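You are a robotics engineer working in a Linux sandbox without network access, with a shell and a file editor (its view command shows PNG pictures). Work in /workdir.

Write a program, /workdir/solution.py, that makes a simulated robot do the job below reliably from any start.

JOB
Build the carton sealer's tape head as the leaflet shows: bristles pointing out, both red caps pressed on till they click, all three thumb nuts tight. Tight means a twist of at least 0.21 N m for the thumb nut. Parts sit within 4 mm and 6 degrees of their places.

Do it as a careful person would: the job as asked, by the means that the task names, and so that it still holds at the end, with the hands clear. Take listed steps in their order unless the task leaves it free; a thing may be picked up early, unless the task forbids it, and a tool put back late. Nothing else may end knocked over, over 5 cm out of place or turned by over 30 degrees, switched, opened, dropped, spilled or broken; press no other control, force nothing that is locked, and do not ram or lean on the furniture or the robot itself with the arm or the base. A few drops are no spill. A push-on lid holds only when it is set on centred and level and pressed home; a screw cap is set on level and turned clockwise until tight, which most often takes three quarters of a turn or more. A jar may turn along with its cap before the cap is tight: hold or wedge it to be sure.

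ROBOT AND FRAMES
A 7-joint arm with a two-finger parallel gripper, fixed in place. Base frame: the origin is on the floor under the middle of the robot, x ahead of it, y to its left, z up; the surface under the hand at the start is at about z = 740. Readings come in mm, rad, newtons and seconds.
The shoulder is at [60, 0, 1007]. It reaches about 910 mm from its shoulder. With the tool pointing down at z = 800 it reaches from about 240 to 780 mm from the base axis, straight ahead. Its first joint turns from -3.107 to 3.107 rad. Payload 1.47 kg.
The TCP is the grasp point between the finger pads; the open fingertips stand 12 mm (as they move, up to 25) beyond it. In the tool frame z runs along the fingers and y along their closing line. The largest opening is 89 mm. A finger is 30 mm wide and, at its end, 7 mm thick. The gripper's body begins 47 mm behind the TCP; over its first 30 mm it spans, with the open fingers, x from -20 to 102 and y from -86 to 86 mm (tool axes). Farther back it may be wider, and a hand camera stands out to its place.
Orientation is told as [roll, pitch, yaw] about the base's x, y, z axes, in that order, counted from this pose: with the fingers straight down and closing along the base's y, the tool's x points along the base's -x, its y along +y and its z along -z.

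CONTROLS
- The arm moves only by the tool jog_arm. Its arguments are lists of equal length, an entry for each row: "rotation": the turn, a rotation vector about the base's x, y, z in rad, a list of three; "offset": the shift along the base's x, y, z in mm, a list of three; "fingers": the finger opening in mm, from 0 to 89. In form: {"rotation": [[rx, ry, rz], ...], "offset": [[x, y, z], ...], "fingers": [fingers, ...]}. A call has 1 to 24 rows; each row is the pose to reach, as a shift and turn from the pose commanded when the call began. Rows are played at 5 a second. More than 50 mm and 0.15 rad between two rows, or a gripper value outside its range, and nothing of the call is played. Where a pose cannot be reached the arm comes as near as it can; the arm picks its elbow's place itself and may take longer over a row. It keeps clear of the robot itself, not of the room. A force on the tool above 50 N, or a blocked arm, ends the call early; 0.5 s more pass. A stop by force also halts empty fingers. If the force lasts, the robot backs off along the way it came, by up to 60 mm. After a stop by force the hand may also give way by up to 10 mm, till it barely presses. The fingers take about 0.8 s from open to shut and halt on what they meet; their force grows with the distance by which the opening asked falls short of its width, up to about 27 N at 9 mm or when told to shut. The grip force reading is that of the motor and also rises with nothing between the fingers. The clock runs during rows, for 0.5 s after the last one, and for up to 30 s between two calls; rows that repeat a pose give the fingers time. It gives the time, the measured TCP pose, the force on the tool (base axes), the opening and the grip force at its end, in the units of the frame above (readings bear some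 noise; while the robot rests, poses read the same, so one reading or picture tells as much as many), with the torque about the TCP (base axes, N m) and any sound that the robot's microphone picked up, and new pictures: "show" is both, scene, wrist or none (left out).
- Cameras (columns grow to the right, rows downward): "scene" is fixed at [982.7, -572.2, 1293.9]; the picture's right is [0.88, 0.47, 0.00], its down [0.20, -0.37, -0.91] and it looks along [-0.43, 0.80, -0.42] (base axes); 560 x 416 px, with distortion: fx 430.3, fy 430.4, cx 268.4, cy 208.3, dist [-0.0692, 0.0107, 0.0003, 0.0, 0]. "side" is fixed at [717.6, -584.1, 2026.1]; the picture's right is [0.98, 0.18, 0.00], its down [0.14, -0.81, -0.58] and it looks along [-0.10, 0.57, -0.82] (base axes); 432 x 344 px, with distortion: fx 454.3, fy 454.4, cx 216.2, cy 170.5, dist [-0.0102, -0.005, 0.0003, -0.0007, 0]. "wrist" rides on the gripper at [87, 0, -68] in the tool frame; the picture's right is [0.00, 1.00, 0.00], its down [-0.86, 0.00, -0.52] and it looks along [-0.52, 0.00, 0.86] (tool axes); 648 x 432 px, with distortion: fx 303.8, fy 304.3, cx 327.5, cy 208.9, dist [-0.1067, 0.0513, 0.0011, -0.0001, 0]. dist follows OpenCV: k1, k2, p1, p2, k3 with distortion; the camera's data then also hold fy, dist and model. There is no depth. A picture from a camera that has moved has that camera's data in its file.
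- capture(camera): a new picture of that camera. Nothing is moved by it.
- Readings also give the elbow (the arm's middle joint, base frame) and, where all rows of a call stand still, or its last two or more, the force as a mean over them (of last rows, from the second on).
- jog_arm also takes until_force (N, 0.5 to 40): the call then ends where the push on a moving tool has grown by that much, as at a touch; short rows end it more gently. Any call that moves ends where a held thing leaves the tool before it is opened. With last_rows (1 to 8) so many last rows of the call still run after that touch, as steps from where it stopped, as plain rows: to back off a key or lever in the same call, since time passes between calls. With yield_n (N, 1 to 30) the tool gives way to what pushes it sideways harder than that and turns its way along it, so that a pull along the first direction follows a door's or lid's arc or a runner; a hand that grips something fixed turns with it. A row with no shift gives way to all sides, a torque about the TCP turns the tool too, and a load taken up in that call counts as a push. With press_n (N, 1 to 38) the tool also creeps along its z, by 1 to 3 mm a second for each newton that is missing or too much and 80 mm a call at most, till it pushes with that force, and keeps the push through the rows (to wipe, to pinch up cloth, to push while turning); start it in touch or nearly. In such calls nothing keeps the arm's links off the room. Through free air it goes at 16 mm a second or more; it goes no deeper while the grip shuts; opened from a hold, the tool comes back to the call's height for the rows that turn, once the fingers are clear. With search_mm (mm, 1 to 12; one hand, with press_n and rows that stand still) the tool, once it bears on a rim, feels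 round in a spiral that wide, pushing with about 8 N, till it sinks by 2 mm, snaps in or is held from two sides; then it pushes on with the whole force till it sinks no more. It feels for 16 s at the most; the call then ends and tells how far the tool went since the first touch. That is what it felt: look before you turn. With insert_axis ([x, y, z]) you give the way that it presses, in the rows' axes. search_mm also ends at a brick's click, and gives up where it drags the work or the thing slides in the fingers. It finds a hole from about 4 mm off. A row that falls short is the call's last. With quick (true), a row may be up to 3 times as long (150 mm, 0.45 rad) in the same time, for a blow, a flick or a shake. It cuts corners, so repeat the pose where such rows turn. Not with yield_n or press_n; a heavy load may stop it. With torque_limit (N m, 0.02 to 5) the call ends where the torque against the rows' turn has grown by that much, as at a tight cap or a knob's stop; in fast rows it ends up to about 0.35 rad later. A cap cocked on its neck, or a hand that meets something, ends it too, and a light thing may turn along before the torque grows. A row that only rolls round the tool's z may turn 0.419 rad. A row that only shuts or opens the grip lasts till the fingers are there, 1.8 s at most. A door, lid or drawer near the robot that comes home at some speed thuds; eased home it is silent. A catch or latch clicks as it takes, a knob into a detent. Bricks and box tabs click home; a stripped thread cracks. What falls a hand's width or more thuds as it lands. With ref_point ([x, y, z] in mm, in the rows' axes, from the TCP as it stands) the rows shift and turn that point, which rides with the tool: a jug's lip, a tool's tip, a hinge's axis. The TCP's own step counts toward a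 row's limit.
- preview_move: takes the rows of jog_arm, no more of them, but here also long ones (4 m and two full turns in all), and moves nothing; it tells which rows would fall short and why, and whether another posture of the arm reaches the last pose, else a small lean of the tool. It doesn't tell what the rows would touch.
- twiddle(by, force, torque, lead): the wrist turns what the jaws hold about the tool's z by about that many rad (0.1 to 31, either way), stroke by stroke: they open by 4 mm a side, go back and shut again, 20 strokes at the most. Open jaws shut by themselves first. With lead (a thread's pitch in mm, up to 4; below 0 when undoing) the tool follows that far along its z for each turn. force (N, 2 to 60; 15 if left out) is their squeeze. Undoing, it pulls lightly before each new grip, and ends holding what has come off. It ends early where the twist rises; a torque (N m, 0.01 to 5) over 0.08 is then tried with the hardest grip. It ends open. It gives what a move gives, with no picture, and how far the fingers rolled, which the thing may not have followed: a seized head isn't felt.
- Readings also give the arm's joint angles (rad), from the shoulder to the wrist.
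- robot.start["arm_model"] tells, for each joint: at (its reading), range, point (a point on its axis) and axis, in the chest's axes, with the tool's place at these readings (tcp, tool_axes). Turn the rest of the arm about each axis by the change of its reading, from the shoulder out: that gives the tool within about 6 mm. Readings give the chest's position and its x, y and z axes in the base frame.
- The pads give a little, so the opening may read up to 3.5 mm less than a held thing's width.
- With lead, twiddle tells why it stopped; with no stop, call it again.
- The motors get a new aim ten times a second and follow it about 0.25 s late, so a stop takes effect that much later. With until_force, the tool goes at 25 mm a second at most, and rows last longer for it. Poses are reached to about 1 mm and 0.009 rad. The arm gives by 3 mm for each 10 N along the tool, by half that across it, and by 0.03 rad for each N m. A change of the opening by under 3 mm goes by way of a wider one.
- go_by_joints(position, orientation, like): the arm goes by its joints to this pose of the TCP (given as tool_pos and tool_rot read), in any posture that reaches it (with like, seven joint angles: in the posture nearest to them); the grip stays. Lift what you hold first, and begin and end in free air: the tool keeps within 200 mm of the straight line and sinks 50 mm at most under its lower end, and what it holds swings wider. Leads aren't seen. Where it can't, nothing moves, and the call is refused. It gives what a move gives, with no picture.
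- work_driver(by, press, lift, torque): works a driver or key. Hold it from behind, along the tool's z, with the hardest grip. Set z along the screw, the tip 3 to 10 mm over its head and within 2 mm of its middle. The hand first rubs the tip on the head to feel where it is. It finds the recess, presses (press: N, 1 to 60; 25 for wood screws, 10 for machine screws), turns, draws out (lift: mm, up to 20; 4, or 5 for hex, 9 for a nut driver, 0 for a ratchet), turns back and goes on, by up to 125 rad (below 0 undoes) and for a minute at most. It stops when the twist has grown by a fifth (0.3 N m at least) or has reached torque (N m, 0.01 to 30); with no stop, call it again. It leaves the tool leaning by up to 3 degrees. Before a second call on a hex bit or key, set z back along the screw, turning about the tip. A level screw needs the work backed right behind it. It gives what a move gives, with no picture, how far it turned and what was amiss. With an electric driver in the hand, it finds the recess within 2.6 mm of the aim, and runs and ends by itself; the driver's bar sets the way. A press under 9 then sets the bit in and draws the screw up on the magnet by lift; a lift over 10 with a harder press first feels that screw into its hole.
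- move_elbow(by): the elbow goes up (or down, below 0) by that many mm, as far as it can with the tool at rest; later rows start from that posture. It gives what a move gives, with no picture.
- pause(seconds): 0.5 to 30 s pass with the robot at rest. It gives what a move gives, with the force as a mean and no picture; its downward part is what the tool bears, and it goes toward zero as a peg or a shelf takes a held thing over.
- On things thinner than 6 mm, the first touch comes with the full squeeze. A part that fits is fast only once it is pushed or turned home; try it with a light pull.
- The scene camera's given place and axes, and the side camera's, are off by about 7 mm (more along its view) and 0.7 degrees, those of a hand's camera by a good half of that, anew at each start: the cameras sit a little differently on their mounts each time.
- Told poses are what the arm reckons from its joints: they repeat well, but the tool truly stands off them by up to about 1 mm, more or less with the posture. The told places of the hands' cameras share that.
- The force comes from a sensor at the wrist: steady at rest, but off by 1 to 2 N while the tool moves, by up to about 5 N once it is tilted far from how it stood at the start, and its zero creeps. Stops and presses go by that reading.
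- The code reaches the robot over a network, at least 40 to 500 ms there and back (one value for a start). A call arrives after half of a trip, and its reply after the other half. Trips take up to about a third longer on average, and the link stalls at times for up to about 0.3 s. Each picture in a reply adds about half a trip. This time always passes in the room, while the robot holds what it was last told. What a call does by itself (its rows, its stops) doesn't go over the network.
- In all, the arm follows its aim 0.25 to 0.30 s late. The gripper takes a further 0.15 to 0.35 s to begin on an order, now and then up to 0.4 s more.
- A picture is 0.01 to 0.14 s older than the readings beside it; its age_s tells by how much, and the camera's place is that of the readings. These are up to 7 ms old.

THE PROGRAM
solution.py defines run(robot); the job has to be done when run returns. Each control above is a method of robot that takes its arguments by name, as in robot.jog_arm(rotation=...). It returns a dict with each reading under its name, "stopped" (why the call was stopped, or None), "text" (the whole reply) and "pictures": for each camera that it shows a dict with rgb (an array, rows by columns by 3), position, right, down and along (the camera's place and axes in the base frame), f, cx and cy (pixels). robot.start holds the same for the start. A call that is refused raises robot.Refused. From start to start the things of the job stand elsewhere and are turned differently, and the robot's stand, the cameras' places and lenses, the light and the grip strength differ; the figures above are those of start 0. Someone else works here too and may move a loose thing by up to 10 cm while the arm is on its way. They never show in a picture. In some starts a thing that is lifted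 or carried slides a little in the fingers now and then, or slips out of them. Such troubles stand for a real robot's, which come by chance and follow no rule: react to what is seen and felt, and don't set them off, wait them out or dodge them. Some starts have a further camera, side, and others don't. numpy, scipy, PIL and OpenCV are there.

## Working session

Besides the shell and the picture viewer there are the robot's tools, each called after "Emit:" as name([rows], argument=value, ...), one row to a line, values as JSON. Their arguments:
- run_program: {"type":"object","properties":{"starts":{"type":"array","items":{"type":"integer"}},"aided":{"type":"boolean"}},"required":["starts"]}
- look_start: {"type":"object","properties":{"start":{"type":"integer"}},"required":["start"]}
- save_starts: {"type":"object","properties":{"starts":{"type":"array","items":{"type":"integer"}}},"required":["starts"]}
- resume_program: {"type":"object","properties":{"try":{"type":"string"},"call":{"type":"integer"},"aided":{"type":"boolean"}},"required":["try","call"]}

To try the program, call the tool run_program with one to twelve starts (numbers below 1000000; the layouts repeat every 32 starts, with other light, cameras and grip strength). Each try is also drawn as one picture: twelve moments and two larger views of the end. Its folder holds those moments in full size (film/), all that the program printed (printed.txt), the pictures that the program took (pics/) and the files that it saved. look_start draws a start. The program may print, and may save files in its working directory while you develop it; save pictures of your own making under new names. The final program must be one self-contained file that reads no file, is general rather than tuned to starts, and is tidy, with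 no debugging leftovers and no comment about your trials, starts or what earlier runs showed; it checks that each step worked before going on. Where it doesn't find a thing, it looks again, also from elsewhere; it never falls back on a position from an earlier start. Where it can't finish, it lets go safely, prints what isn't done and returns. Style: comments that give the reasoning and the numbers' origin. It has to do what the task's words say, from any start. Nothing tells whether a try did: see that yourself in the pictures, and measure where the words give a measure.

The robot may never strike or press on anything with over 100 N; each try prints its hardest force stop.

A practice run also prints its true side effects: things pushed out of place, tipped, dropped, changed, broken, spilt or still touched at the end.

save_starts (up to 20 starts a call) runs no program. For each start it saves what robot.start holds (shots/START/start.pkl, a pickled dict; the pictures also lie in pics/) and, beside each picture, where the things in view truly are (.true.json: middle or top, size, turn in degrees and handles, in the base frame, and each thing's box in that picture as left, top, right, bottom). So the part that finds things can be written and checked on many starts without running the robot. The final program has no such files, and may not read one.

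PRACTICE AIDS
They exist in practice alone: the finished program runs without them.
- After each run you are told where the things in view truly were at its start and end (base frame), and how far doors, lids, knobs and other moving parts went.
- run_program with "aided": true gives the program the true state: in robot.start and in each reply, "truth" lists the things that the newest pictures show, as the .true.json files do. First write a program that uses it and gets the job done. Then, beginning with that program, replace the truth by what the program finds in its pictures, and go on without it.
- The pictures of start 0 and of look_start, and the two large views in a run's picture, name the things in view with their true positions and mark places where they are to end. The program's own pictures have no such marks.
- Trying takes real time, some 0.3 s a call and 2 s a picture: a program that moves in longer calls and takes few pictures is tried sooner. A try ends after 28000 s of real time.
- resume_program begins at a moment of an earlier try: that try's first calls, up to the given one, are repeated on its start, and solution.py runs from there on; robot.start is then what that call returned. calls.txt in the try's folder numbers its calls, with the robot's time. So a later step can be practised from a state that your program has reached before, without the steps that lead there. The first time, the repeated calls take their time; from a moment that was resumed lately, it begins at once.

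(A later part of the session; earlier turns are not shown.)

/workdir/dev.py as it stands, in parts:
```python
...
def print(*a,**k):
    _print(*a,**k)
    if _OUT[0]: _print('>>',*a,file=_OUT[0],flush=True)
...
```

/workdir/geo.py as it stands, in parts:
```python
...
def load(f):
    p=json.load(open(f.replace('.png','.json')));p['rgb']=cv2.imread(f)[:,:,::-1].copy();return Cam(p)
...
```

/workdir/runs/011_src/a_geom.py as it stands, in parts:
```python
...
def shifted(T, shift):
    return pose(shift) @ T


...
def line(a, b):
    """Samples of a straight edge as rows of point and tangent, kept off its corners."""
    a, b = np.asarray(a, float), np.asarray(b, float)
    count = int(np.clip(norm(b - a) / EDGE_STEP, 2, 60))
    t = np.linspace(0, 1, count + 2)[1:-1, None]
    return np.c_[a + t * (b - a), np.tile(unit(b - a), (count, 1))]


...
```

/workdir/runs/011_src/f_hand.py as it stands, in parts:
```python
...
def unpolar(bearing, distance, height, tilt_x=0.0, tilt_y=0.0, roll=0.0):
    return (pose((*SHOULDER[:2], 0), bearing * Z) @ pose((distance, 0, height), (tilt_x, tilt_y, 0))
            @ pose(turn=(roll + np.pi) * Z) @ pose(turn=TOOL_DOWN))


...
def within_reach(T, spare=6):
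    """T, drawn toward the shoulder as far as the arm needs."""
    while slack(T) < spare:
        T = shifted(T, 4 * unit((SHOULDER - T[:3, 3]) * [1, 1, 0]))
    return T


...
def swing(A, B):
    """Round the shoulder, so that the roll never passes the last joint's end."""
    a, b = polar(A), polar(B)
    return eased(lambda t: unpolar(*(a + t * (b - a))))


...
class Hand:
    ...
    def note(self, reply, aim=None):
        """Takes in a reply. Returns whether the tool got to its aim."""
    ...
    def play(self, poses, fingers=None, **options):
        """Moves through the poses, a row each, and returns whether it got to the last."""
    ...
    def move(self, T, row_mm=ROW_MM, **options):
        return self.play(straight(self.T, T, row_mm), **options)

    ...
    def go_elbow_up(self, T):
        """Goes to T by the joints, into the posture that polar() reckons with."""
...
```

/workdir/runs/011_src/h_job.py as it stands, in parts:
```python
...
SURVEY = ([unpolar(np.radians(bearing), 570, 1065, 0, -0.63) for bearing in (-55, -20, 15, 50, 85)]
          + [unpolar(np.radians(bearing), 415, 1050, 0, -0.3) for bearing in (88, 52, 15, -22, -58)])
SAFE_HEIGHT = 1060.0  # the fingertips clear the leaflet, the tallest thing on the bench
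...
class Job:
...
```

```bash
cd /workdir && sed -n 241,470p src/h_job.py; cat src/z_run.py dev.py build.py snap.py
```

```text
    # ---- Fitting a part

    def move_head(self, T):
        """The side plate is at T, and all that is mounted has gone along."""
        change = T @ inv(self.plate.T)
        for thing in self.scene.things:
            if thing.mounted:
                thing.T = change @ thing.T

    def sight_head(self, view):
        """Finds the head in the same picture as the held part, so that the arm's errors cancel."""
        others = [thing for thing in self.scene.things if thing is not self.plate]
        if len(view.visible_edges(self.plate, others)[0]) < 30:  # the cover plate can hide it
            return
        for span in (0, 25):
            seen = Thing(PLATE, self.plate.T)
            slide(seen, view, others, span)
            score = fit(seen, [view], others, (3, 3, 0.5, 0.002, 0.002, 0.1), reaches=(10, 6, 4, 2.5, 2, 2))
            show("  plate", score, twist_between(self.plate.T, seen.T))  #DEV
            if score > 0.6:
                break
        else:
            raise Trouble("the side plate is not where it was")
        self.move_head(seen.T)
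        if not any(cover.mounted for cover in self.scene.all(COVER)):
            for arm, place in zip(self.arms, ARM_PLACES):
                # An arm has 0.7 mm of play on its pivot and 0.06 rad on its stop pin.
                seen = Thing(ARM, pose((self.plate.T @ place)[:3, 3], arm.T[:3, :3]))
                others = [thing for thing in self.scene.things if thing is not arm]
                score = fit(seen, [view], others, (0.4, 0.4, 0.1, 0.004, 0.004, 0.03), reaches=(8, 5, 3, 2, 2))
                show("  arm", score, twist_between(arm.T, seen.T))  #DEV
                if score > 0.6:
                    arm.T = seen.T

    def aim(self, seat, above):
        """The tool's pose that has the held part so far above its seat."""
        goal = min(self.goals(seat), key=lambda T: norm(twist_between(T @ inv(self.held), self.hand.T)[3:]))
        return shifted(goal, above * Z) @ inv(self.held)

    def height_above(self, seat):
        return (self.hand.T @ self.held)[2, 3] - self.goals(seat)[0][2, 3]

    def line_up(self, seat):
        """Brings the part 4 mm above its pin, till a picture shows no point of it 0.9 mm off."""
        hand = self.hand
        for _ in range(4):
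            view = hand.look()
            self.sight_load(view)
            self.sight_head(view)
            aim, home = self.aim(seat, seat.entry + 4), self.aim(seat, drop_of(seat.shape))
            if not alike(self.held, inv(self.plan.pick) @ self.plan.upright, 2, 0.04) and (
                    strain(aim, 0) == np.inf or np.pi - lean(aim) > self.most_tilt(seat) + 0.02
                    or clearance(home, self.plan.hold.width + LET_GO, self.scene.obstacles(but=self.load)) < 0):
                raise Trouble("it has slid too far in the fingers")
            show(" error", twist_between(hand.T @ self.held, aim @ self.held))  #DEV
            error = apply(aim @ self.held, seat.shape.hull) - apply(hand.T @ self.held, seat.shape.hull)
            if np.linalg.norm(error * [1, 1, 0.3], axis=1).max() < 0.9 + seat.shape.radius / 300:
                return
            hand.move(aim, 15)
            self.check_load()

    def thread_on(self, seat):
        """Gets the part's bore over the end of its pin, which shows by a slow descent that meets nothing."""
        hand = self.hand
        for probe in PROBES:
            self.line_up(seat)
            aside = (hand.T[:3, :2] @ probe) * [1, 1, 0]
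            above, inside = (shifted(self.aim(seat, seat.entry + height), aside) for height in (3, -5))
            entered = hand.play([above] + straight(above, inside, 1.5), until_force=TOUCH)
            self.check_load()
            show("entry", entered, self.height_above(seat) - seat.entry, hand.force)  #DEV
            if entered or self.height_above(seat) < seat.entry - 3.5:
                return
            hand.move(shifted(above, Z))
        raise Trouble("it does not go onto its pin")

    def lower(self, seat, beyond, force):
        """Goes on down until it pushes with the force, or is so far beyond the seat."""
        depth = self.height_above(seat) + beyond
        self.hand.move(shifted(self.hand.T, -depth * Z), 5 if depth > 20 else 2, until_force=force)
        show("down", self.height_above(seat), self.hand.force, self.hand.stopped[:40])  #DEV

    def press_cap(self, seat):
        """Presses harder and harder, and returns whether the cap has clicked."""
        for force in (8, 18, 30, None):
            if "snap" in self.hand.sounds or "click" in self.hand.sounds:
                return True
            if force:
                self.lower(seat, 0.3 * force, force)  # the arm gives by 3 mm for each 10 N
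        return False

    def screw_down(self, seat):
        """Runs the nut down, and returns whether it then stands up to the twist."""
        hand = self.hand
        for _ in range(8):  # a call lasts a minute at most, and the nut needs six turns
            hand.note(self.robot.twiddle(by=31, lead=NUT_PITCH, torque=NUT_TWIST))
            hand.fingers = self.plan.hold.width + 8
            show("twiddle", twist_between(self.aim(seat, 0), hand.T), hand.reply.get("fingers rolled"), hand.stopped)  #DEV
            if hand.stopped:
                break
        why = hand.stopped  #DEV
        if "torque asked" in why: nut_experiment(self)  #DEV
        hand.stopped = why  #DEV
        return "torque asked" in hand.stopped

    def check_seated(self, thing, seat, felt):
        """Looks whether the part sits on its seat, from a second side if need be. Where the hand
        has felt it arrive, fewer of its edges need to show."""
        hand, scene = self.hand, self.scene
        for _ in range(2):
            view = hand.look()
            self.sight_head(view)
            thing.T = goal = self.goals(seat)[0]
            score = fit(thing, [view], scene.things, (1, 1, 1, 0.01, 0.01, 0.05))
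            show("seated", felt, score, twist_between(goal, thing.T))  #DEV
            if score > (0.45 if felt else 0.7) and alike(goal, thing.T, 2.5, 0.07):  # inside the job's 4 mm and 6 degrees
                return
            *place, roll = polar(hand.T)
            self.travel(within_reach(shifted(unpolar(*place, roll - np.copysign(1.2, roll)), 30 * Z)))
        heights = [Thing(thing.shape, shifted(goal, height * Z)) for height in np.arange(4, seat.entry + 4, 4)]
        others = [other for other in scene.things if other is not thing]
        score, stuck = max(((fit(t, [view], others, (1, 1, 3, 0.05, 0.05, 0.2)), t) for t in heights), key=lambda pair: pair[0])
        thing.T = stuck.T
        if score < 0.7:
            self.lose(thing)
        raise Trouble("it is not on its seat")

    def fit_on(self, seat):
        thing = self.load
        if not self.on_pin(thing, seat):
            self.hand.sounds = ""
            aside = pose(-45 * Y * (seat.shape is COVER))  # so that the first picture shows the head beside it
            self.travel(within_reach(shifted(self.plan.goal @ aside, (seat.entry + HOVER) * Z) @ inv(self.held), 2))
            self.thread_on(seat)
        if seat.shape is CAP:
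            fast = self.press_cap(seat)
        else:
            self.lower(seat, -drop_of(seat.shape) or 1.5, TOUCH + 2)
            fast = seat.shape is not NUT or self.screw_down(seat)
        # A part that binds on the way down is only askew in the fingers: let go, it slides home.
        felt = self.height_above(seat) < drop_of(seat.shape) + 4
        self.let_go()
        self.check_seated(thing, seat, felt)
        if not fast:
            raise Trouble("it has not clicked" if seat.shape is CAP else "it has not come tight")
        thing.mounted = True
        if seat.shape is ARM:
            self.arms.append(thing)

    # ---- When something goes wrong

    def lose(self, thing):
        self.scene.forget(thing)
        self.scene.fallen.add(thing.shape)

    def free_hand(self):
        """Stands what the fingers hold on the bench, and draws back."""
        hand, thing = self.hand, self.load
        if self.holding() and not hand.fingers:
            points = self.scene.obstacles(but=thing)
            goals = [T for T in self.resting_places(thing, pose()) if strain(T @ inv(self.held)) < np.inf
                     and clearance(T @ inv(self.held), self.plan.opening, points) > 3]
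            goal = min(goals, key=lambda T: strain(T @ inv(self.held)), default=self.plan.upright)
            try:
                self.travel(shifted(goal, 30 * Z) @ inv(self.held))
                self.lower_to_bench(goal)
                return
            except Trouble:
                if self.holding():
                    hand.move(shifted(hand.T, (BENCH - hand.T[2, 3]) * Z), 5, until_force=TOUCH + 2)
        if self.load:
            self.lose(thing)
            self.load = None
        if not hand.fingers:
            hand.set_fingers(min(hand.opening + LET_GO + 2, OPEN))
        hand.move(within_reach(hand.T @ pose(-50 * Z)), 25)

    def look_again(self, shape, everywhere):
        """Looks round the hand's place afresh, and over the whole bench if the part is not there."""
        scene = self.scene
        views = self.views_round(self.hand.T[:3, 3])
        self.find_head(views)
        scene.update(views)
        if everywhere or not scene.loose(shape):
            views = self.views_of_bench(np.random.default_rng(int(self.hand.reply["time"])).uniform(-0.3, 0.3))
            self.find_head(views)
            scene.update(views)

    def find_head(self, views):
        """Follows the head if it has been moved."""
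        search = Search(views, [thing for thing in self.scene.things if not thing.mounted])
        if search.settle(Thing(PLATE, self.plate.T)) < FOUND:
            for plate in search.find([PLATE], np.linalg.norm(MAP - self.plate.T[:2, 3], axis=2) < 200):
                self.move_head(plate.T)

    def mount(self, seat):
        """Brings one part to its seat, with up to seven setbacks."""
        setbacks, stale = 0, False
        for _ in range(16):
            try:
                if stale:
                    self.look_again(seat.shape, setbacks % 3 == 0)
                    stale = False
                if self.take(seat):
                    self.fit_on(seat)
                    return
                self.set_down(self.plan.goal)
            except (Trouble, self.robot.Refused) as trouble:
                show("TROUBLE", polar(self.hand.T), self.hand.reply["time"])  #DEV
                print(f"{seat.shape.name}: {trouble}")
                self.free_hand()
                setbacks, stale = setbacks + 1, True
                if setbacks > 7:
                    break
        raise Trouble(f"the {seat.shape.name} could not be fitted")

    def stand_clear(self):
        """Leaves the hand empty, open and well above the bench."""
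        if self.load or not self.hand.fingers:
            self.free_hand()
        self.hand.move(within_reach(shifted(self.hand.T, 50 * Z)))
        self.travel(within_reach(shifted(self.hand.T, max(0, SAFE_HEIGHT - self.hand.T[2, 3]) * Z), 40), OPEN)


def run(robot):
    job, to_do = Job(robot), list(SEATS)
    try:
        job.take_stock()
        while to_do:
            show("==", to_do[0].shape.name, round(job.hand.reply["time"]))  #DEV
            job.mount(to_do[0])
            del to_do[0]
        print("The tape head is built: all parts seen on their seats, both caps clicked, all nuts tight.")
    except (Trouble, robot.Refused) as trouble:
        print(f"Stopped, as {trouble}. Not fitted: {', '.join(seat.shape.name for seat in to_do)}.")
    try:
        job.stand_clear()
    except (Trouble, robot.Refused) as trouble:
        print(f"The hand could not draw back all the way: {trouble}")


# ---- development harness
import pickle as _pk, time as _tm, traceback as _tb
def show(*a):
    def f(x):
        if isinstance(x,(float,np.floating)): return f'{x:.2f}'
        if isinstance(x,np.ndarray):
            return '['+' '.join([f'{v:.1f}' if abs(v)>0 else '0' for v in x[:3]]+[f'{1e3*v:.0f}' for v in x[3:]])+']'
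        return str(x)
    _print(f'{_N[0]:3d}',*map(f,a),file=_OUT[0],flush=True)
import builtins as _b
_print=_b.print;_OUT=[None]
def print(*a,**k):
    _print(*a,**k)
    if _OUT[0]: _print('>>',*a,file=_OUT[0],flush=True)
_N=[0]
class _Log:
    def __init__(s,r): s._r=r; s.start=r.start; s.Refused=r.Refused; s.L=[('start',{},s.strip(r.start))]
    def strip(s,o): return {k:({c:{a:b for a,b in p.items() if a!='rgb'} for c,p in v.items()} if k=='pictures' else v) for k,v in o.items()}
    def __getattr__(s,n):
        def call(**k):
            _N[0]+=1
            try: o=getattr(s._r,n)(**k)
            except s._r.Refused as e:
                s.L.append((n,k,str(e)));show('REFUSED',n,e);raise
            s.L.append((n,k,s.strip(o)))
            for key in o:
                if 'sound' in key or 'heard' in key: show('SOUND',key,o[key])
            return o
        return call
_NE=[0]
def nut_experiment(j):
    _NE[0]+=1
    if _NE[0]>1: return
    h=j.hand;z0=h.reply['wrist_torque'][2];h.set_fingers(0);o=[]
    for i in range(10):
        h.play([h.T@pose(turn=0.02*k*Z) for k in (1,2)],show='wrist');o.append(round(h.reply['wrist_torque'][2]-z0,2))
        if o[-1]>0.45: break
    show('EXP',z0,o,h.reply['finger_force'],h.reply['joint angles'][6]);h.set_fingers(38)
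_run=run
def run(robot):
    r=_Log(robot);_OUT[0]=open('log.txt','w')
    try: _run(r)
    except Exception: print(_tb.format_exc()[-700:])
    print('calls',len(r.L),'time',[l[2]['time'] for l in r.L if isinstance(l[2],dict) and 'time' in l[2]][-1],'cpu',round(_tm.process_time()))
    _pk.dump(r.L,open('log.pkl','wb'))
import glob,sys
src=''.join(open(f).read() for f in sorted(glob.glob('/workdir/src/*.py')))
if 'final' in sys.argv: src=''.join(l for l in src.splitlines(True) if not l.rstrip().endswith('#DEV'))
else:
    for a in sys.argv[1:]: src+='\n'+open(a).read()
    src+=open('/workdir/dev.py').read()
compile(src,'s','exec');open('/workdir/solution.py','w').write(src);print(src.count('\n'),'lines')
"""SRC=runs/NNN_src snap.py rundir [lastcall]: replays and stores the job's state before each picture in rundir/states.pkl
   state(rundir, call) -> (job, {call: view}) with the current src"""
from replay import *
import lib,copy
SH={s.name:s for g in INVENTORY for s in g}
def dump(j):
    S=j.scene;ix=lambda t:S.things.index(t) if t in S.things else None
    return dict(things=[(t.shape.name,t.T.copy(),t.mounted) for t in S.things],fallen=[s.name for s in S.fallen],maps=np.packbits([S.top,S.mat,S.wood]),
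        plate=ix(j.plate),arms=[ix(a) for a in j.arms],load=ix(j.load),held=j.held,plan=j.plan and (tuple(j.plan.hold),)+tuple(j.plan[1:]),cam=dict(j.hand.camera.__dict__),T=j.hand.T,opening=j.hand.opening)
class Views:
    def __init__(s,d,cam):
        import pv;s.F=pv.files(d);s.L=pickle.load(open(d+'/log.pkl','rb'));s.cam=cam
    def __getitem__(s,c):
        op=[l[2]['opening'] for l in s.L[:c+1] if isinstance(l[2],dict) and 'opening' in l[2]][-1]
        return View(dict(s.L[c][2]['pictures']['wrist'],rgb=cv2.imread(s.F[c])[:,:,::-1].copy()),op,s.cam)
_ST={}
def states(d):
    if d not in _ST: _ST[d]=pickle.load(open(d+'/states.pkl','rb'))
    return _ST[d]
def state(d,call):
    st=states(d)[call]
    class R: start=dict(tool_pos=[500,0,1000],tool_rot=[0,0,3.14],opening=st['opening'],ft_force=[0,0,0],stopped=None);start['joint angles']=[0]*7
    j=Job(R);S=j.scene
    for n,T,m in st['things']: S.things.append(Thing(SH[n],T));S.things[-1].mounted=m
    S.fallen={SH[n] for n in st['fallen']};S.top,S.mat,S.wood=np.unpackbits(st['maps'])[:3*S.top.size].reshape(3,*S.top.shape)>0
    g=lambda i:None if i is None else S.things[i]
    j.plate,j.arms,j.load,j.held=g(st['plate']),[g(i) for i in st['arms']],g(st['load']),st['held']
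    j.plan=st['plan'] and Plan(Hold(*st['plan'][0]),*st['plan'][1:]);j.hand.camera.__dict__.update(st['cam']);j.hand.T=st['T']
    return j,Views(d,j.hand.camera)
if __name__=='__main__':
    d=sys.argv[1];f=Fake(d,stop=int(sys.argv[2])+1 if len(sys.argv)>2 else None);J=[];O={}
    old=lib.Job.__init__
    def init(s,r): old(s,r);J.append(s)
    lib.Job.__init__=init;ol=lib.Hand.look
    def look(s): v=ol(s);O[f.i]=dump(J[0]);return v
    lib.Hand.look=look;lib._OUT[0]=open('/dev/null','w')
    try: lib._run(f)
    except Exception as e: print(d,'end',repr(e))
    pickle.dump(O,open(d+'/states.pkl','wb'))
```

```bash
cd /workdir && ls; ls runs | head -60; cat lg.sh ed.py replay.py lib.py pv.py short.py; cat base0.py | head -80
```

```text
base0.py
build.py
dbg.py
dev.py
ed.py
exp1.py
geo.py
lg.sh
lib.py
m.npy
mont.py
pics
pv.py
replay.py
runs
sf2.py
sf3.py
sf4.py
shapefit.py
short.py
shots
snap.py
solution.py
src
start0
t_cal.py
t_col.py
t_dims.py
t_harvest.py
t_plan.py
t_survey.py
t_zoom.py
tr.py
v
003_start2
004_start2
005_start2
006_start2
007_start0
007_start1
007_start13
007_start16
007_start17
007_start4
007_start5
007_start8
008_start3
008_start4
009_start14
009_start2
009_start3
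009_start4
010_start1
010_start14
010_start2
010_start3
010_start4
010_start5
011_src
011_start0
011_start1
011_start12
011_start13
011_start14
011_start16
011_start19
011_start23
011_start26
011_start30
011_start4
011_start5
#!/bin/bash
# lg.sh run from to [exclude-regex]
awk -v a=$2 -v b=$3 '{ if ($1+0>0) n=$1+0; if (n>=a && n<=b) print }' /workdir/runs/$1/log.txt | grep -v -E "${4:-   arm|zzzz}" | cut -c1-150
def sub(f,a,b,n=1):
    f='/workdir/'+f; s=open(f).read(); assert a in s,(f,a); assert n!=1 or s.count(a)==1,('many',a); open(f,'w').write(s.replace(a,b))
"""replay.py rundir : runs the current src on the logged replies (as long as the calls agree by name)"""
from lib import *
import lib
class Refused(Exception): pass
class End(Exception): pass
class Fake:
    Refused=Refused
    def __init__(s,d,stop=None):
        s.L=pickle.load(open(d+'/log.pkl','rb'));s.F=sorted(glob.glob(d+'/pics/*_wrist.png'),key=lambda f:int(os.path.basename(f).split('_')[0]));s.i=0;s.p=0;s.start=s.L[0][2];s.stop=stop
    def __getattr__(s,n):
        def call(**k):
            s.i+=1;lib._N[0]=s.i
            if s.i>=len(s.L) or s.L[s.i][0]!=n or s.i==s.stop: raise End(s.i,n)
            o=s.L[s.i][2]
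            if isinstance(o,str): raise Refused(o)
            if o.get('pictures',{}).get('wrist'):
                s.p+=1;o=dict(o,pictures={'wrist':dict(o['pictures']['wrist'],rgb=cv2.imread(s.F[s.p])[:,:,::-1].copy())})
            return o
        return call
exec(open('/workdir/'+os.environ.get('SRC','src')+'/z_run.py').read(),lib.__dict__);exec(open('/workdir/dev.py').read(),lib.__dict__)
if __name__=='__main__': lib._run(Fake(sys.argv[1]))
import glob,json,pickle,sys,time,os
for _f in sorted(glob.glob('/workdir/'+os.environ.get('SRC','src')+'/[a-y]_*.py')): exec(compile(open(_f).read(),_f,'exec'))
from mont import mont
from tr import truth
np.set_printoptions(precision=2,suppress=True,linewidth=170)
def pic(f):
    p=json.load(open(f.replace('.png','.json')));p['rgb']=cv2.imread(f)[:,:,::-1].copy();return p
PAL=np.array([(128,0,128),(60,110,60),(220,220,220),(0,0,0),(0,220,255),(0,120,255),(0,0,200),(255,80,0),(90,140,180)],'u1')
def overlay(v,things,s=1):
    im=cv2.resize(np.clip(v.rgb,0,255).astype('u1')[:,:,::-1],None,fx=s,fy=s,interpolation=cv2.INTER_CUBIC).copy()
    for t in things:
        for p in v.visible_edges(t,things)[1]: cv2.circle(im,tuple(((p+.5)*s).astype(int)),0,(255,0,255),1+(s>2))
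    return im
TN={'tape head side plate':PLATE,'black spacer':SPACER,'white guide roller':GUIDE,'knurled brass roller':BRASS,'yellow swing arm':ARM,'orange rubber roller':RUBBER,'black link bar':LINK,'blue tape brush':BRUSH,'cover plate':COVER,'red retaining cap':CAP}
"""pv.py out cols rundir call[:x0,y0,x1,y1,scale] ... : montage of the wrist pictures taken at these calls"""
import sys,pickle,glob,os,cv2
from mont import mont
def files(d):
    L=pickle.load(open(d+'/log.pkl','rb'));F=sorted(glob.glob(d+'/pics/*_wrist.png'),key=lambda f:int(os.path.basename(f).split('_')[0]))
    return dict(zip([i for i,l in enumerate(L) if isinstance(l[2],dict) and l[2].get('pictures',{}).get('wrist')],F))
if __name__=='__main__':
    O=[];crop=(0,0,648,432,1)
    for a in sys.argv[3:]:
        if a.startswith('runs'): F=files(a)
        elif ',' in a: crop=eval(a)
        else:
            k=max(i for i in F if i<=int(a));im=cv2.resize(cv2.imread(F[k])[crop[1]:crop[3],crop[0]:crop[2]],None,fx=crop[4],fy=crop[4],interpolation=cv2.INTER_CUBIC)
            O.append(cv2.putText(im,str(k),(3,15),0,.5,(255,255,0)))
    cv2.imwrite(sys.argv[1],mont(O,int(sys.argv[2])))
"""short.py rundir... : calls that fell short"""
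import sys,pickle,numpy as np
from lib import *
for d in sys.argv[1:]:
    L=pickle.load(open(d+'/log.pkl','rb'))
    told=lambda r:pose(r["tool_pos"], Rotation.from_euler("xyz", r["tool_rot"]).as_matrix() @ TOOL_DOWN)
    prev=L[0][2]
    for i,(n,k,r) in enumerate(L):
        if isinstance(r,str): print(d,i,n,r);continue
        if n=='jog_arm' and not r['stopped']:
            aim=nudged(told(prev),np.r_[k['offset'][-1],k['rotation'][-1]])
            if not alike(aim,told(r),5,.03): print(d[-7:],i,polar(told(prev)),polar(aim),twist_between(aim,told(r)),'\n    ',prev['joint angles'],r['joint angles'],[l[:150] for l in r['text'].split('\n') if 'short' in l or 'limit' in l])
        if 'tool_pos' in r: prev=r
import numpy as np, cv2, time, pickle
from scipy.spatial.transform import Rotation as Rot
R0=np.diag([-1.,1.,-1.])
def Rz(a): return Rot.from_rotvec([0,0,a]).as_matrix()
def Ry(a): return Rot.from_rotvec([0,a,0]).as_matrix()
def Rx(a): return Rot.from_rotvec([a,0,0]).as_matrix()
class Arm:
    def __init__(s,robot):
        s.r=robot; s.f=89.; s.take(robot.start); s.log=[]
    def take(s,o):
        s.o=o; s.p=np.array(o['tool_pos']); s.R=Rot.from_euler('xyz',o['tool_rot']).as_matrix()@R0
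        return o
    def go(s,p,R=None,f=None,step=40,astep=.13,**kw):
        if f is not None: s.f=f
        d=np.array(p)-s.p; w=Rot.from_matrix(R@s.R.T).as_rotvec() if R is not None else np.zeros(3)
        n=int(max(1,np.ceil(np.linalg.norm(d)/step),np.ceil(np.linalg.norm(w)/astep)))
        k=0
        while k<n:
            m=min(24,n-k); k+=m
            t=np.arange(1,m+1)[:,None]/n
            kk=dict(kw)
            if k<n: kk.pop('show',None)
            o=s.take(s.r.jog_arm(rotation=(t*w).tolist(),offset=(t*d).tolist(),fingers=[s.f]*m,**kk))
            if o['stopped']: print('STOP',o['stopped']); break
        return o
    def cam(s,C,R):
        s.go(np.array(C)-R@np.array([87,0,-68.]),R)
        return s.snap()
    def snap(s,c='wrist'):
        o=s.r.capture(camera=c)
        return o
class Kin:
    def __init__(s,st):
        m=st['arm_model']; c=np.array(st['chest position'])
        s.at=np.array(m['at']); s.rng=np.array(m['range']); s.pt=np.array(m['point'])+c
        s.ax=np.array(m['axis']); s.ax/=np.linalg.norm(s.ax,axis=1)[:,None]
        s.tcp=np.array(m['tcp'])+c; s.R=Rot.from_matrix(np.array(m['tool_axes']).T).as_matrix()
    def fk(s,q):
        R=np.eye(3);t=np.zeros(3);P=[];A=[]
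        Rs=Rot.from_rotvec(s.ax*(q-s.at)[:,None]).as_matrix()
        for i in range(7):
            P.append(R@s.pt[i]+t);A.append(R@s.ax[i])
            t=t+R@(s.pt[i]-Rs[i]@s.pt[i]);R=R@Rs[i]
        return R@s.tcp+t,R@s.R,np.array(P),np.array(A)
    def ik(s,p,R,q):
        q=np.array(q,float)
        for _ in range(60):
            x,Rc,P,A=s.fk(q)
            e=np.r_[(p-x)/300,Rot.from_matrix(R@Rc.T).as_rotvec()]
            if abs(e).max()<1e-5: break
            J=np.r_[np.cross(A,x-P).T/300,A.T];J[:,2]=0
            d=J.T@np.linalg.solve(J@J.T+1e-4*np.eye(6),e)
            q+=d*min(1,.4/abs(d).max())
        return q
```

```bash
cd /workdir && for s in 0 1 4 5 12 13 14 16 19 23 26 30; do echo "--- $s"; grep '>>' runs/011_start$s/log.txt | cut -c1-170; done
```

```text
--- 0
>> tape brush: it has slid too far in the fingers
>> tape brush: the arm fell short on its way
>> tape brush: the arm fell short on its way
>> tape brush: the arm fell short on its way
>> lf.find_head(views)
>> calls 105 time 222.3 cpu 70
--- 1
>> orange roller: the fingers shut to 0 mm, not 36
>> The tape head is built: all parts seen on their seats, both caps clicked, all nuts tight.
>> calls 365 time 1262.1 cpu 213
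--- 4
>> tape brush: none is in sight
>> lf.find_head(views)
>> calls 85 time 194.2 cpu 73
--- 5
>> swing arm: stopped in row 21: the held thing left the tool; the commanded pose is now the measured one
>> swing arm: stopped in row 6: the held thing left the tool; the commanded pose is now the measured one
>> The tape head is built: all parts seen on their seats, both caps clicked, all nuts tight.
>> calls 368 time 1371.4 cpu 272
--- 12
>> The tape head is built: all parts seen on their seats, both caps clicked, all nuts tight.
>> calls 344 time 1143.1 cpu 173
--- 13
>> red cap: none is in sight
>> red cap: none is in sight
>> black spacer: it is not on its seat
>> The tape head is built: all parts seen on their seats, both caps clicked, all nuts tight.
>> calls 396 time 1340.7 cpu 257
--- 14
>> thumb nut: stopped in row 12: the held thing left the tool; the commanded pose is now the measured one
>> thumb nut: it has not come tight
>> thumb nut: the arm fell short on its way
>> thumb nut: the arm fell short on its way
>> thumb nut: the arm fell short on its way
>> thumb nut: the arm fell short on its way
>> thumb nut: the arm fell short on its way
>> thumb nut: the arm fell short on its way
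>> Stopped, as the thumb nut could not be fitted. Not fitted: thumb nut, thumb nut.
>> calls 372 time 1915.2 cpu 215
--- 16
>> The tape head is built: all parts seen on their seats, both caps clicked, all nuts tight.
>> calls 349 time 1343.8 cpu 196
--- 19
>> The tape head is built: all parts seen on their seats, both caps clicked, all nuts tight.
>> calls 325 time 1235.2 cpu 225
--- 23
>> The tape head is built: all parts seen on their seats, both caps clicked, all nuts tight.
>> calls 354 time 1281.8 cpu 206
--- 26
>> swing arm: the arm fell short on its way
>> swing arm: the arm fell short on its way
>> swing arm: the arm fell short on its way
>> link bar: none is in sight
>> link bar: the arm fell short on its way
>> orange roller: the fingers cannot get at it
>> orange roller: the fingers cannot get at it
>> orange roller: the fingers cannot get at it
>> orange roller: the fingers cannot get at it
>> orange roller: the fingers cannot get at it
>> orange roller: the arm fell short on its way
>> orange roller: the fingers cannot get at it
>> orange roller: the arm fell short on its way
>> Stopped, as the orange roller could not be fitted. Not fitted: orange roller, red cap, red cap, white roller, white roller, brass roller, black spacer, black spacer, b
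>> calls 259 time 627.8 cpu 333
--- 30
>> cover plate: it is not on its seat
>> The tape head is built: all parts seen on their seats, both caps clicked, all nuts tight.
>> calls 356 time 1238.3 cpu 231
```

```bash
cd /workdir && export OMP_NUM_THREADS=1 OPENBLAS_NUM_THREADS=1; python3 short.py runs/011_start* 2>&1 | cut -c1-260 | head -70
```

```text
_start0 89 [ -0.03 393.83 930.2    0.    -0.39   0.  ] [  0.23 295.54 930.24   0.    -0.67   0.  ] [ 27.11 -14.37  -0.04  -0.02   0.06  -0.06] 
     [-2.306, 0.668, 2.265, 2.669, -0.845, 0.689, 0.609] [-2.522, 1.084, 2.477, 3.058, -1.038, 0.613, 0.654] ["out of reach, approached as far as the arm can: row 4 (row 4: the arm would meet the robot's body; short by 17.0 mm and 0.052 rad)"]
_start0 93 [ -0.17 299.62 930.3    0.    -0.29  -0.  ] [  0.17 201.01 930.9    0.    -0.59   0.  ] [ 55.34 -36.04  -0.6   -0.01   0.15  -0.18] 
     [-2.573, 1.054, 2.431, 2.854, -0.803, 1.033, 0.609] [-2.587, 1.477, 2.543, 3.077, -0.827, 1.161, 0.581] ["out of reach, approached as far as the arm can: row 3 (row 3: the arm would meet the robot's body; short by 21.0 mm and 0.07 rad)"]
_start0 97 [ -0.35 300.1  930.     0.01  -0.16  -0.  ] [ -0.02 201.03 930.43   0.    -0.45   0.  ] [ 23.39 -19.3   -0.13  -0.     0.07  -0.09] 
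     [-2.491, 1.101, 2.281, 2.726, -0.86, 1.262, 0.709] [-2.601, 1.655, 2.573, 3.087, -0.794, 1.384, 0.616] ["out of reach, approached as far as the arm can: row 4 (row 4: the arm would meet the robot's body; short by 18.0 mm and 0.07 rad)"]
start14 307 [  0.65 583.31 899.8   -0.     0.    -0.52] [  0.65 583.31 899.8   -0.     0.    -0.52] [-2.1   4.8  -0.2   0.    0.    0.01] 
     [-1.585, -0.923, 1.824, 1.592, 0.909, 1.358, -0.002] [-1.585, -0.923, 1.829, 1.585, 0.909, 1.36, -0.002] []
start14 358 [  0.44 509.45 898.4   -0.     0.01   2.92] [  0.44 509.45 928.4   -0.     0.01   1.72] [  0.3    0.3  -17.8   -0.     0.     0.68] 
     [-1.511, -1.04, 1.545, 1.902, 1.051, 1.431, 2.681] [-1.688, -1.686, 1.1, 1.847, 1.539, 2.053, 3.065] ['out of reach, approached as far as the arm can: row 6 (row 6: joint 7 at its end (1 is at the shoulder); short by 4.0 mm and 0.14 rad)']
start14 360 [  0.44 510.25 961.2   -0.01   0.01   2.4 ] [  0.23 480.38 930.6   -0.    -0.39   0.  ] [ -6.77 110.14  29.4   -0.52   0.03   2.57] 
     [-1.744, -1.607, 1.018, 1.758, 1.484, 2.122, 3.061] [-1.801, -1.684, 0.942, 1.758, 1.566, 2.215, 3.058] ['out of reach, approached as far as the arm can: row 2 (row 2: joint 7 at its end (1 is at the shoulder); short by 8.0 mm and 0.175 rad)']
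start14 362 [   0.44  510.26 1010.7    -0.01    0.01    2.4 ] [  0.23 480.24 930.7    0.01  -0.38  -0.  ] [ -7.48 111.45  77.7   -0.51   0.03   2.58] 
     [-1.871, -1.604, 0.855, 1.642, 1.532, 2.29, 3.061] [-1.866, -1.609, 0.857, 1.648, 1.534, 2.288, 3.065] ['out of reach, approached as far as the arm can: row 1 (row 1: joint 7 at its end (1 is at the shoulder); short by 3.0 mm and 0.052 rad)']
start14 363 [   0.44  510.05 1008.4    -0.01    0.01    2.4 ] [   0.45  510.7  1058.39   -0.01    0.01    2.4 ] [ -1.28  -0.32 -34.69   0.     0.01   0.01] 
     [-1.866, -1.609, 0.857, 1.648, 1.534, 2.288, 3.065] [-1.899, -1.587, 0.824, 1.602, 1.539, 2.33, 3.06] ['out of reach, approached as far as the arm can: row 2 (row 2: joint 7 at its end (1 is at the shoulder); short by 10.0 mm and 0.0 rad)']
start14 364 [   0.45  509.41 1023.7    -0.01    0.02    2.4 ] [  0.23 479.41 930.    -0.    -0.39  -0.  ] [ -7.09 110.42  93.7   -0.5    0.04   2.58] 
     [-1.899, -1.587, 0.824, 1.602, 1.539, 2.33, 3.06] [-1.899, -1.587, 0.824, 1.602, 1.539, 2.33, 3.06] ['out of reach, approached as far as the arm can: row 1 (row 1: joint 7 at its end (1 is at the shoulder); short by 3.0 mm and 0.052 rad)']
start14 365 [   0.45  509.5  1023.7    -0.      0.02    2.41] [   0.45  510.48 1073.69   -0.      0.02    2.41] [ -1.2   -0.1  -36.19  -0.01   0.     0.01] 
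     [-1.899, -1.587, 0.824, 1.602, 1.539, 2.33, 3.06] [-1.899, -1.538, 0.831, 1.56, 1.504, 2.323, 3.06] ['out of reach, approached as far as the arm can: row 2 (row 2: joint 7 at its end (1 is at the shoulder); short by 11.0 mm and 0.017 rad)']
start14 366 [   0.45  509.36 1037.5    -0.01    0.03    2.41] [  0.23 479.36 930.     0.    -0.39  -0.  ] [ -7.61 109.91 105.4   -0.51   0.05   2.58] 
     [-1.899, -1.538, 0.831, 1.56, 1.504, 2.323, 3.06] [-1.969, -1.618, 0.733, 1.566, 1.604, 2.417, 3.063] ['out of reach, approached as far as the arm can: row 1 (row 1: joint 7 at its end (1 is at the shoulder); short by 3.0 mm and 0.052 rad)']
start14 367 [   0.45  508.87 1035.4    -0.01    0.02    2.4 ] [   0.45  510.12 1085.38   -0.01    0.02    2.4 ] [ -1.45  -0.   -42.08  -0.     0.01   0.01] 
     [-1.969, -1.618, 0.733, 1.566, 1.604, 2.417, 3.063] [-1.932, -1.553, 0.785, 1.538, 1.534, 2.368, 3.058] ['out of reach, approached as far as the arm can: row 2 (row 2: joint 7 at its end (1 is at the shoulder); short by 18.0 mm and 0.0 rad)']
start14 368 [   0.45  508.81 1043.3    -0.01    0.03    2.41] [  0.23 478.81 930.    -0.    -0.39  -0.  ] [ -7.4  110.29 113.2   -0.5    0.05   2.59] 
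     [-1.932, -1.553, 0.785, 1.538, 1.534, 2.368, 3.058] [-1.932, -1.555, 0.785, 1.539, 1.534, 2.368, 3.058] ['out of reach, approached as far as the arm can: row 1 (row 1: joint 7 at its end (1 is at the shoulder); short by 3.0 mm and 0.052 rad)']
start14 369 [   0.45  508.85 1043.2    -0.01    0.03    2.41] [   0.45  510.41 1093.17   -0.01    0.03    2.41] [ -2.1   -1.39 -35.07  -0.     0.     0.01] 
     [-1.932, -1.555, 0.785, 1.539, 1.534, 2.368, 3.058] [-2.03, -1.587, 0.665, 1.494, 1.639, 2.485, 3.058] ['out of reach, approached as far as the arm can: row 2 (row 2: joint 7 at its end (1 is at the shoulder); short by 11.0 mm and 0.0 rad)']
start14 370 [   0.45  507.91 1058.1    -0.01    0.03    2.42] [   0.45  507.91 1108.1    -0.01    0.03    2.42] [  0.2  -0.2 -40.3   0.    0.    0. ] 
     [-2.03, -1.587, 0.665, 1.494, 1.639, 2.485, 3.058] [-2.037, -1.557, 0.665, 1.461, 1.63, 2.489, 3.063] ['out of reach, approached as far as the arm can: row 2 (row 2: joint 7 at its end (1 is at the shoulder); short by 29.0 mm and 0.0 rad)']
start26 49 [ -0.34 458.76 858.1    0.    -0.    -2.39] [ -0.93 613.87 860.69  -0.     0.    -0.79] [28.32 53.51 16.91 -0.   -0.   -0.16] 
     [-2.152, -0.649, 1.693, 2.189, 0.782, 1.023, 1.824] [-3.06, -1.243, 1.578, 1.562, 1.246, 1.564, 0.401] ['out of reach, approached as far as the arm can: row 11 (row 11: joint 1 at its end (1 is at the shoulder); short by 43.0 mm and 0.105 rad)']
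start26 50 [ -0.84 590.22 877.6    0.    -0.    -1.04] [ -0.84 590.   927.6    0.    -0.    -1.04] [  1.76   1.04 -33.2    0.    -0.    -0.  ] 
     [-3.06, -1.243, 1.578, 1.562, 1.246, 1.564, 0.401] [-3.061, -1.157, 1.621, 1.546, 1.159, 1.532, 0.431] ['out of reach, approached as far as the arm can: row 2 (row 2: joint 1 at its end (1 is at the shoulder); short by 9.0 mm and 0.0 rad)']
start26 57 [ -0.65 561.39 929.6   -0.    -0.39  -0.01] [ -0.93 614.32 860.72  -0.     0.    -0.79] [22.76 32.89 16.08 -0.07 -0.05  0.24] 
     [-2.48, -1.03, 1.494, 2.047, 1.33, 1.11, -0.791] [-3.063, -1.243, 1.583, 1.606, 1.297, 1.482, -0.045] ['out of reach, approached as far as the arm can: row 8 (row 8: joint 1 at its end (1 is at the shoulder); short by 12.0 mm and 0.07 rad)']
start26 65 [ -0.69 568.65 930.    -0.    -0.39  -0.  ] [ -0.93 614.25 860.45   0.     0.    -0.79] [21.37 30.6  16.65 -0.08 -0.06  0.25] 
     [-2.557, -1.178, 1.436, 2.012, 1.435, 1.244, -0.806] [-3.063, -1.232, 1.592, 1.613, 1.295, 1.466, -0.056] ['out of reach, approached as far as the arm can: row 8 (row 8: joint 1 at its end (1 is at the shoulder); short by 14.0 mm and 0.087 rad)']
start26 116 [ -0.44 300.35 930.5   -0.    -0.31  -0.01] [ -0.11 200.84 930.73  -0.    -0.6   -0.  ] [ 24.15 -23.41   0.87   0.01   0.08  -0.09] 
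     [-0.812, -0.899, 0.398, 2.906, 0.454, 0.82, -0.328] [0.6, -2.009, -0.653, 3.157, -1.014, 1.621, 0.723] ['out of reach, approached as far as the arm can: row 4 (row 4: joint 2, 4 at its end (1 is at the shoulder); short by 21.0 mm and 0.07 rad)']
start26 215 [ -1.14 369.75 929.3    0.    -0.38   0.  ] [ -0.87 269.7  930.38  -0.    -0.67  -0.  ] [ 1.85 -7.86  1.72  0.02  0.01 -0.02] 
     [-0.833, -0.576, -0.344, 2.787, -0.353, 0.541, 0.255] [-0.012, -2.016, -0.925, 3.163, -1.408, 1.557, 0.782] ['out of reach, approached as far as the arm can: row 5 (row 5: joint 2, 4 at its end (1 is at the shoulder); short by 8.0 mm and 0.035 rad)']
start26 222 [ -0.91 320.49 930.2    0.    -0.39   0.  ] [ -0.59 221.13 930.73  -0.    -0.67  -0.  ] [ 10.9  -36.46   0.07   0.05   0.07  -0.1 ] 
     [0.297, -1.55, -0.965, 2.815, -1.295, 1.497, 0.916] [0.155, -2.019, -0.785, 3.163, -1.21, 1.6, 0.764] ['out of reach, approached as far as the arm can: row 4 (row 4: joint 2, 4 at its end (1 is at the shoulder); short by 25.0 mm and 0.087 rad)']
start26 255 [ -1.09 368.85 930.1   -0.01  -0.39  -0.01] [ -0.82 269.58 930.47  -0.    -0.67  -0.  ] [ 1.63 -8.34  2.03  0.01  0.01 -0.01] 
     [-0.773, -0.583, -0.353, 2.789, -0.377, 0.545, 0.281] [0.024, -2.028, -0.934, 3.164, -1.412, 1.559, 0.768] ['out of reach, approached as far as the arm can: row 5 (row 5: joint 2, 4 at its end (1 is at the shoulder); short by 8.0 mm and 0.017 rad)']
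```

```bash
cd /workdir && cat > /tmp/j3.py <<'E'
import pickle,numpy as np,glob
import matplotlib
E
python3 -c "import matplotlib" ; python3 - <<'E'
import pickle,numpy as np,glob,cv2
ims=[]
for d in sorted(glob.glob('/workdir/runs/011_start*')):
    L=pickle.load(open(d+'/log.pkl','rb'))
    Q=[(i,l[2]['joint angles'],l[2]['elbow']) for i,l in enumerate(L) if isinstance(l[2],dict) and 'joint angles' in l[2]]
    im=np.full((140,820,3),255,'u1')
    cv2.line(im,(0,70),(820,70),(200,200,200))
    for k,c in ((2,(0,0,255)),(0,(0,160,0)),(1,(255,0,0)),(4,(0,0,0))):
        cv2.polylines(im,[np.array([(2*i,70-q[k]*21) for i,q,e in Q],np.int32)],False,c)
    cv2.putText(im,d[-7:],(740,15),0,.5,(0,0,0))
    ims.append(im)
cv2.imwrite('/workdir/v/j.png',np.hstack([np.vstack(ims[:6]),np.vstack(ims[6:])]))
print(L[0][2]['arm_model'])
E
```

```text
{'at': [0.98995, -0.3269, -0.35692, 1.9902, -0.11222, 1.45979, -2.47715], 'range': [[-3.05433, 3.05433], [-2.02458, 2.05949], [-3.05433, 3.05433], [-0.05236, 3.15905], [-3.05433, 3.05433], [-1.65806, 3.10669], [-3.05433, 3.05433]], 'point': [[60.0, 0.0, 0.0], [60.0, 0.0, 0.0], [8.4, -78.6, 277.5], [49.3, -49.8, 293.3], [329.6, 158.2, 331.8], [329.6, 158.2, 331.8], [389.5, 205.0, 234.8]], 'axis': [[0.0, 0.0, 1.0], [-0.836, 0.5487, 0.0], [-0.1762, -0.2684, 0.9471], [-0.6018, 0.7907, 0.1122], [0.7832, 0.6118, -0.1109], [-0.6156, 0.7881, 0.0009], [-0.0007, 0.0006, -1.0]], 'slides': [False, False, False, False, False, False, False], 'tcp': [389.3, 205.1, 85.0], 'tool_axes': [[-1.0, 0.0014, 0.0007], [0.0014, 1.0, 0.0006], [-0.0007, 0.0006, -1.0]]}Traceback (most recent call last):
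  File "<string>", line 1, in <module>
    import matplotlib
ModuleNotFoundError: No module named 'matplotlib'
```

View /workdir/v/j.png

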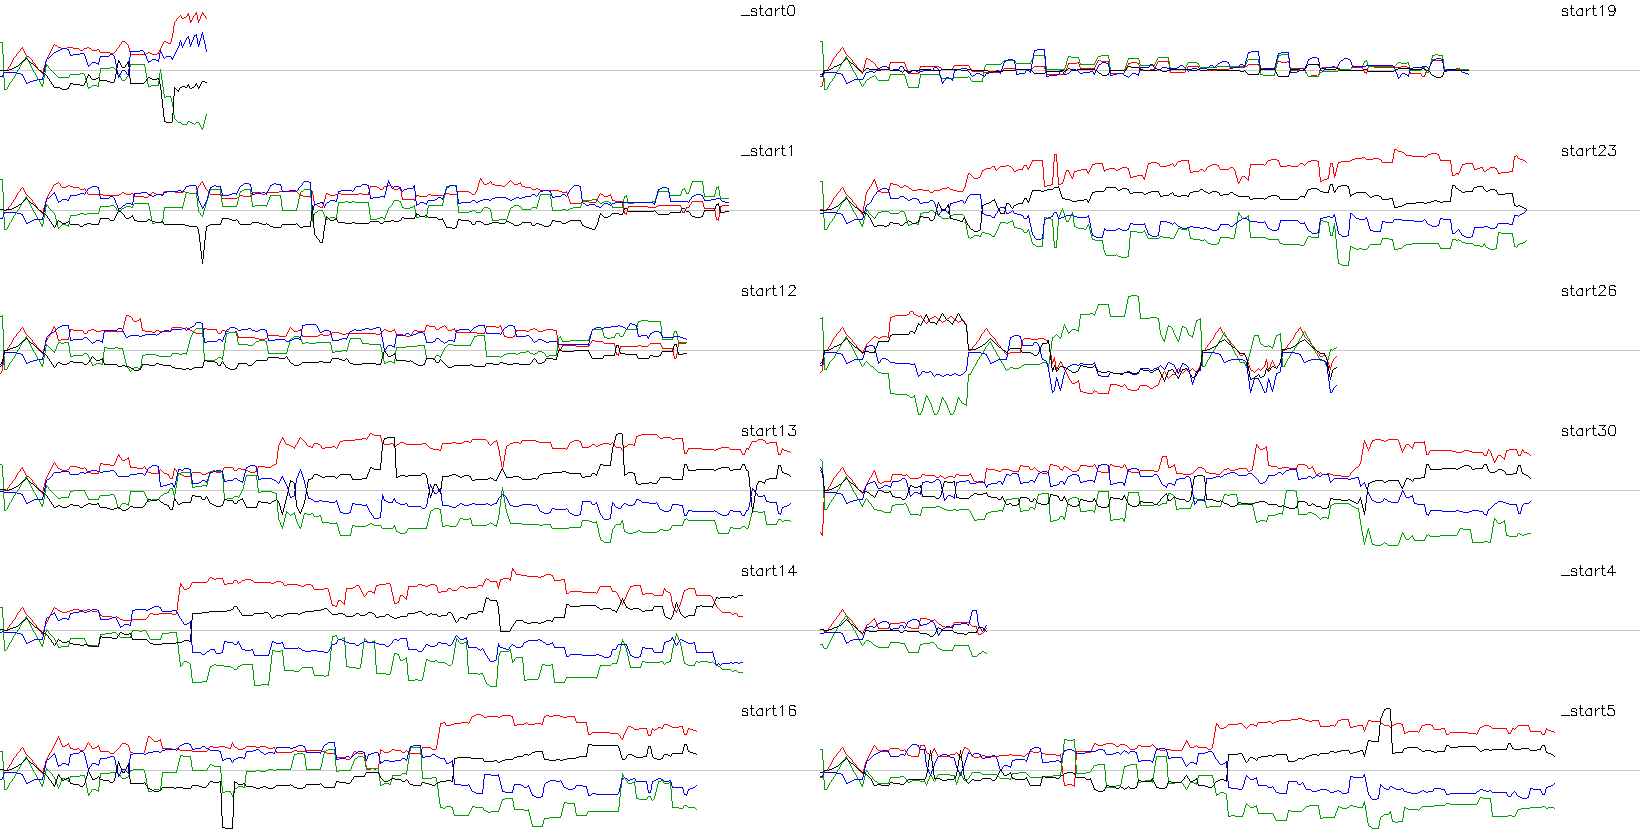

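```bash
cd /workdir && cat > exp2.py <<'E'
def run(robot):
    job = Job(robot); h = job.hand
    h.move(within_reach(shifted(h.T, max(0, SAFE_HEIGHT + 50 - h.T[2, 3]) * Z)))
    h.go_elbow_up(shifted(SURVEY[0], 45 * Z))
    P = [SURVEY[2], SURVEY[4], SURVEY[7], unpolar(-.9, 420, 900), unpolar(.5, 450, 880, roll=2), unpolar(1.2, 330, 880, roll=-1), unpolar(-.3, 620, 880, roll=1), unpolar(.5,760,880,0,-.7), unpolar(0,500,880,.4,0,1.2), unpolar(.6,350,880)]
    for T in P:
        ok = h.play(swing(h.T, T))
        q, t, e, p = np.array(h.reply['joint angles']), h.reply['time'], h.reply['elbow'], np.array(h.reply['tool_pos'])
        try:
            r = robot.move_elbow(by=150); h.note(r, h.T)
            print(ok, q.round(2), np.round(r['joint angles'], 2), round(r['time'] - t, 1), e[2], r['elbow'][2], (r['tool_pos'] - p).round(1), r['stopped'], r['text'].split('\n')[0][:100])
        except robot.Refused as x:
            print(ok, q.round(2), 'refused', x)
E
python3 build.py exp2.py
```

```text
1615 lines
```

Emit:
run_program(starts=[3], aided=true)

```text
start 3: the program ran to its end; ended at 60 s after 23 calls; force stops 0; side effects: none; picture: runs/012_start3/film.png
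truly, at the start (base frame, mm): tape head side plate middle [484.0, -65.0, 784.0], turned -95.0 degrees; black spacer middle [550.0, 293.0, 771.0], turned 13.0 degrees; black spacer middle [362.0, 247.0, 780.0], turned 91.0 degrees; black spacer middle [368.0, -1.0, 771.0], turned 8.0 degrees; white guide roller middle [667.0, 254.0, 767.0], turned 25.0 degrees; white guide roller middle [458.0, 165.0, 767.0], turned 15.0 degrees; knurled brass roller middle [588.0, 247.0, 767.0], turned -23.0 degrees; yellow swing arm middle [321.0, -542.0, 775.0], turned -12.0 degrees; orange rubber roller middle [239.0, 117.0, 765.0], turned 90.0 degrees; yellow swing arm middle [362.0, -259.0, 775.0], turned -84.0 degrees; orange rubber roller middle [405.0, 138.0, 774.0], turned -114.0 degrees; black link bar middle [278.0, -6.0, 759.0], turned -88.0 degrees; blue tape brush middle [328.0, -409.0, 770.0], turned -147.0 degrees; cover plate middle [548.0, -368.0, 772.0], turned -109.0 degrees; red retaining cap middle [571.0, 104.0, 748.0], turned 64.0 degrees; red retaining cap middle [632.0, 88.0, 748.0], turned -62.0 degrees
truly, at the end (base frame, mm): tape head side plate middle [484.0, -65.0, 784.0], turned -95.0 degrees; black spacer middle [550.0, 293.0, 771.0], turned 13.0 degrees; black spacer middle [362.0, 247.0, 780.0], turned 91.0 degrees; black spacer middle [368.0, -1.0, 771.0], turned 8.0 degrees; white guide roller middle [667.0, 254.0, 767.0], turned 25.0 degrees; white guide roller middle [458.0, 165.0, 767.0], turned 15.0 degrees; knurled brass roller middle [588.0, 247.0, 767.0], turned -23.0 degrees; yellow swing arm middle [321.0, -542.0, 775.0], turned -12.0 degrees; orange rubber roller middle [239.0, 117.0, 765.0], turned 90.0 degrees; yellow swing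 arm middle [362.0, -259.0, 775.0], turned -84.0 degrees; orange rubber roller middle [405.0, 138.0, 774.0], turned -114.0 degrees; black link bar middle [278.0, -6.0, 759.0], turned -88.0 degrees; blue tape brush middle [328.0, -409.0, 770.0], turned -147.0 degrees; cover plate middle [548.0, -368.0, 772.0], turned -109.0 degrees; red retaining cap middle [571.0, 104.0, 748.0], turned 64.0 degrees; red retaining cap middle [632.0, 88.0, 748.0], turned -62.0 degrees
True [-0.26 -0.12  0.5   2.14  0.11  0.48 -0.07] [-0.26 -0.12  0.5   2.14  0.11  0.48 -0.07] 1.1 1303.1 1303.1 [ 0.3 -0.1  0. ] None time: 10.0
True [ 0.37 -0.22  1.07  2.13  0.39  0.51 -0.27] [ 0.89 -0.12  0.58  2.14  0.14  0.48 -0.1 ] 1.5 1298.1 1303.2 [ 0.3 -0.3 -0.4] None time: 15.7
True [ 0.25 -0.45  0.01  2.34  0.    0.96 -0.01] [ 0.25 -0.45  0.01  2.33  0.    0.96 -0.01] 1.1 1293.0 1294.0 [0.7 0.  0.1] None time: 21.0
True [-0.34 -0.09 -0.55  2.33 -0.06  0.89  0.04] [-0.34 -0.09 -0.55  2.33 -0.06  0.89  0.05] 1.1 1303.1 1303.1 [0.4 0.5 0.2] None time: 25.6
True [ 0.36  0.05  0.14  2.25 -0.01  0.84 -1.99] [ 0.36  0.05  0.14  2.25 -0.01  0.84 -1.99] 1.2 1297.0 1297.0 [ 0.1 -0.1  0.1] None time: 33.8
True [ 0.6  -0.42  0.6   2.65  0.31  0.87  0.76] [ 0.83 -0.38  0.38  2.66  0.18  0.85  0.86] 1.4 1292.0 1296.9 [-1.  -0.2 -0.3] None time: 39.9
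True [-0.16  0.6  -0.18  1.47  0.12  1.09 -1.07] [-0.16  0.6  -0.18  1.47  0.12  1.09 -1.07] 1.1 1220.1 1220.2 [-0.5  0.4  0. ] None time: 46.5
True [ 0.58  0.74 -0.09  1.56  0.19  0.15 -0.14] [ 0.58  0.74 -0.08  1.56  0.19  0.15 -0.14] 1.1 1189.0 1189.0 [-0.4 -0.4 -0.6] None time: 51.5
True [-0.38  0.26  0.25  2.02  0.4   0.98 -1.58] [-0.38  0.26  0.25  2.02  0.4   0.98 -1.59] 1.1 1277.9 1277.9 [0.2 0.1 0.1] None time: 55.8
True [ 0.01 -0.33  0.59  2.6   0.24  0.84 -0.18] [ 0.01 -0.33  0.59  2.59  0.24  0.84 -0.19] 1.0 1297.9 1298.1 [0.4 0.3 0.1] None time: 59.4
calls 24 time 59.4 cpu 1
```

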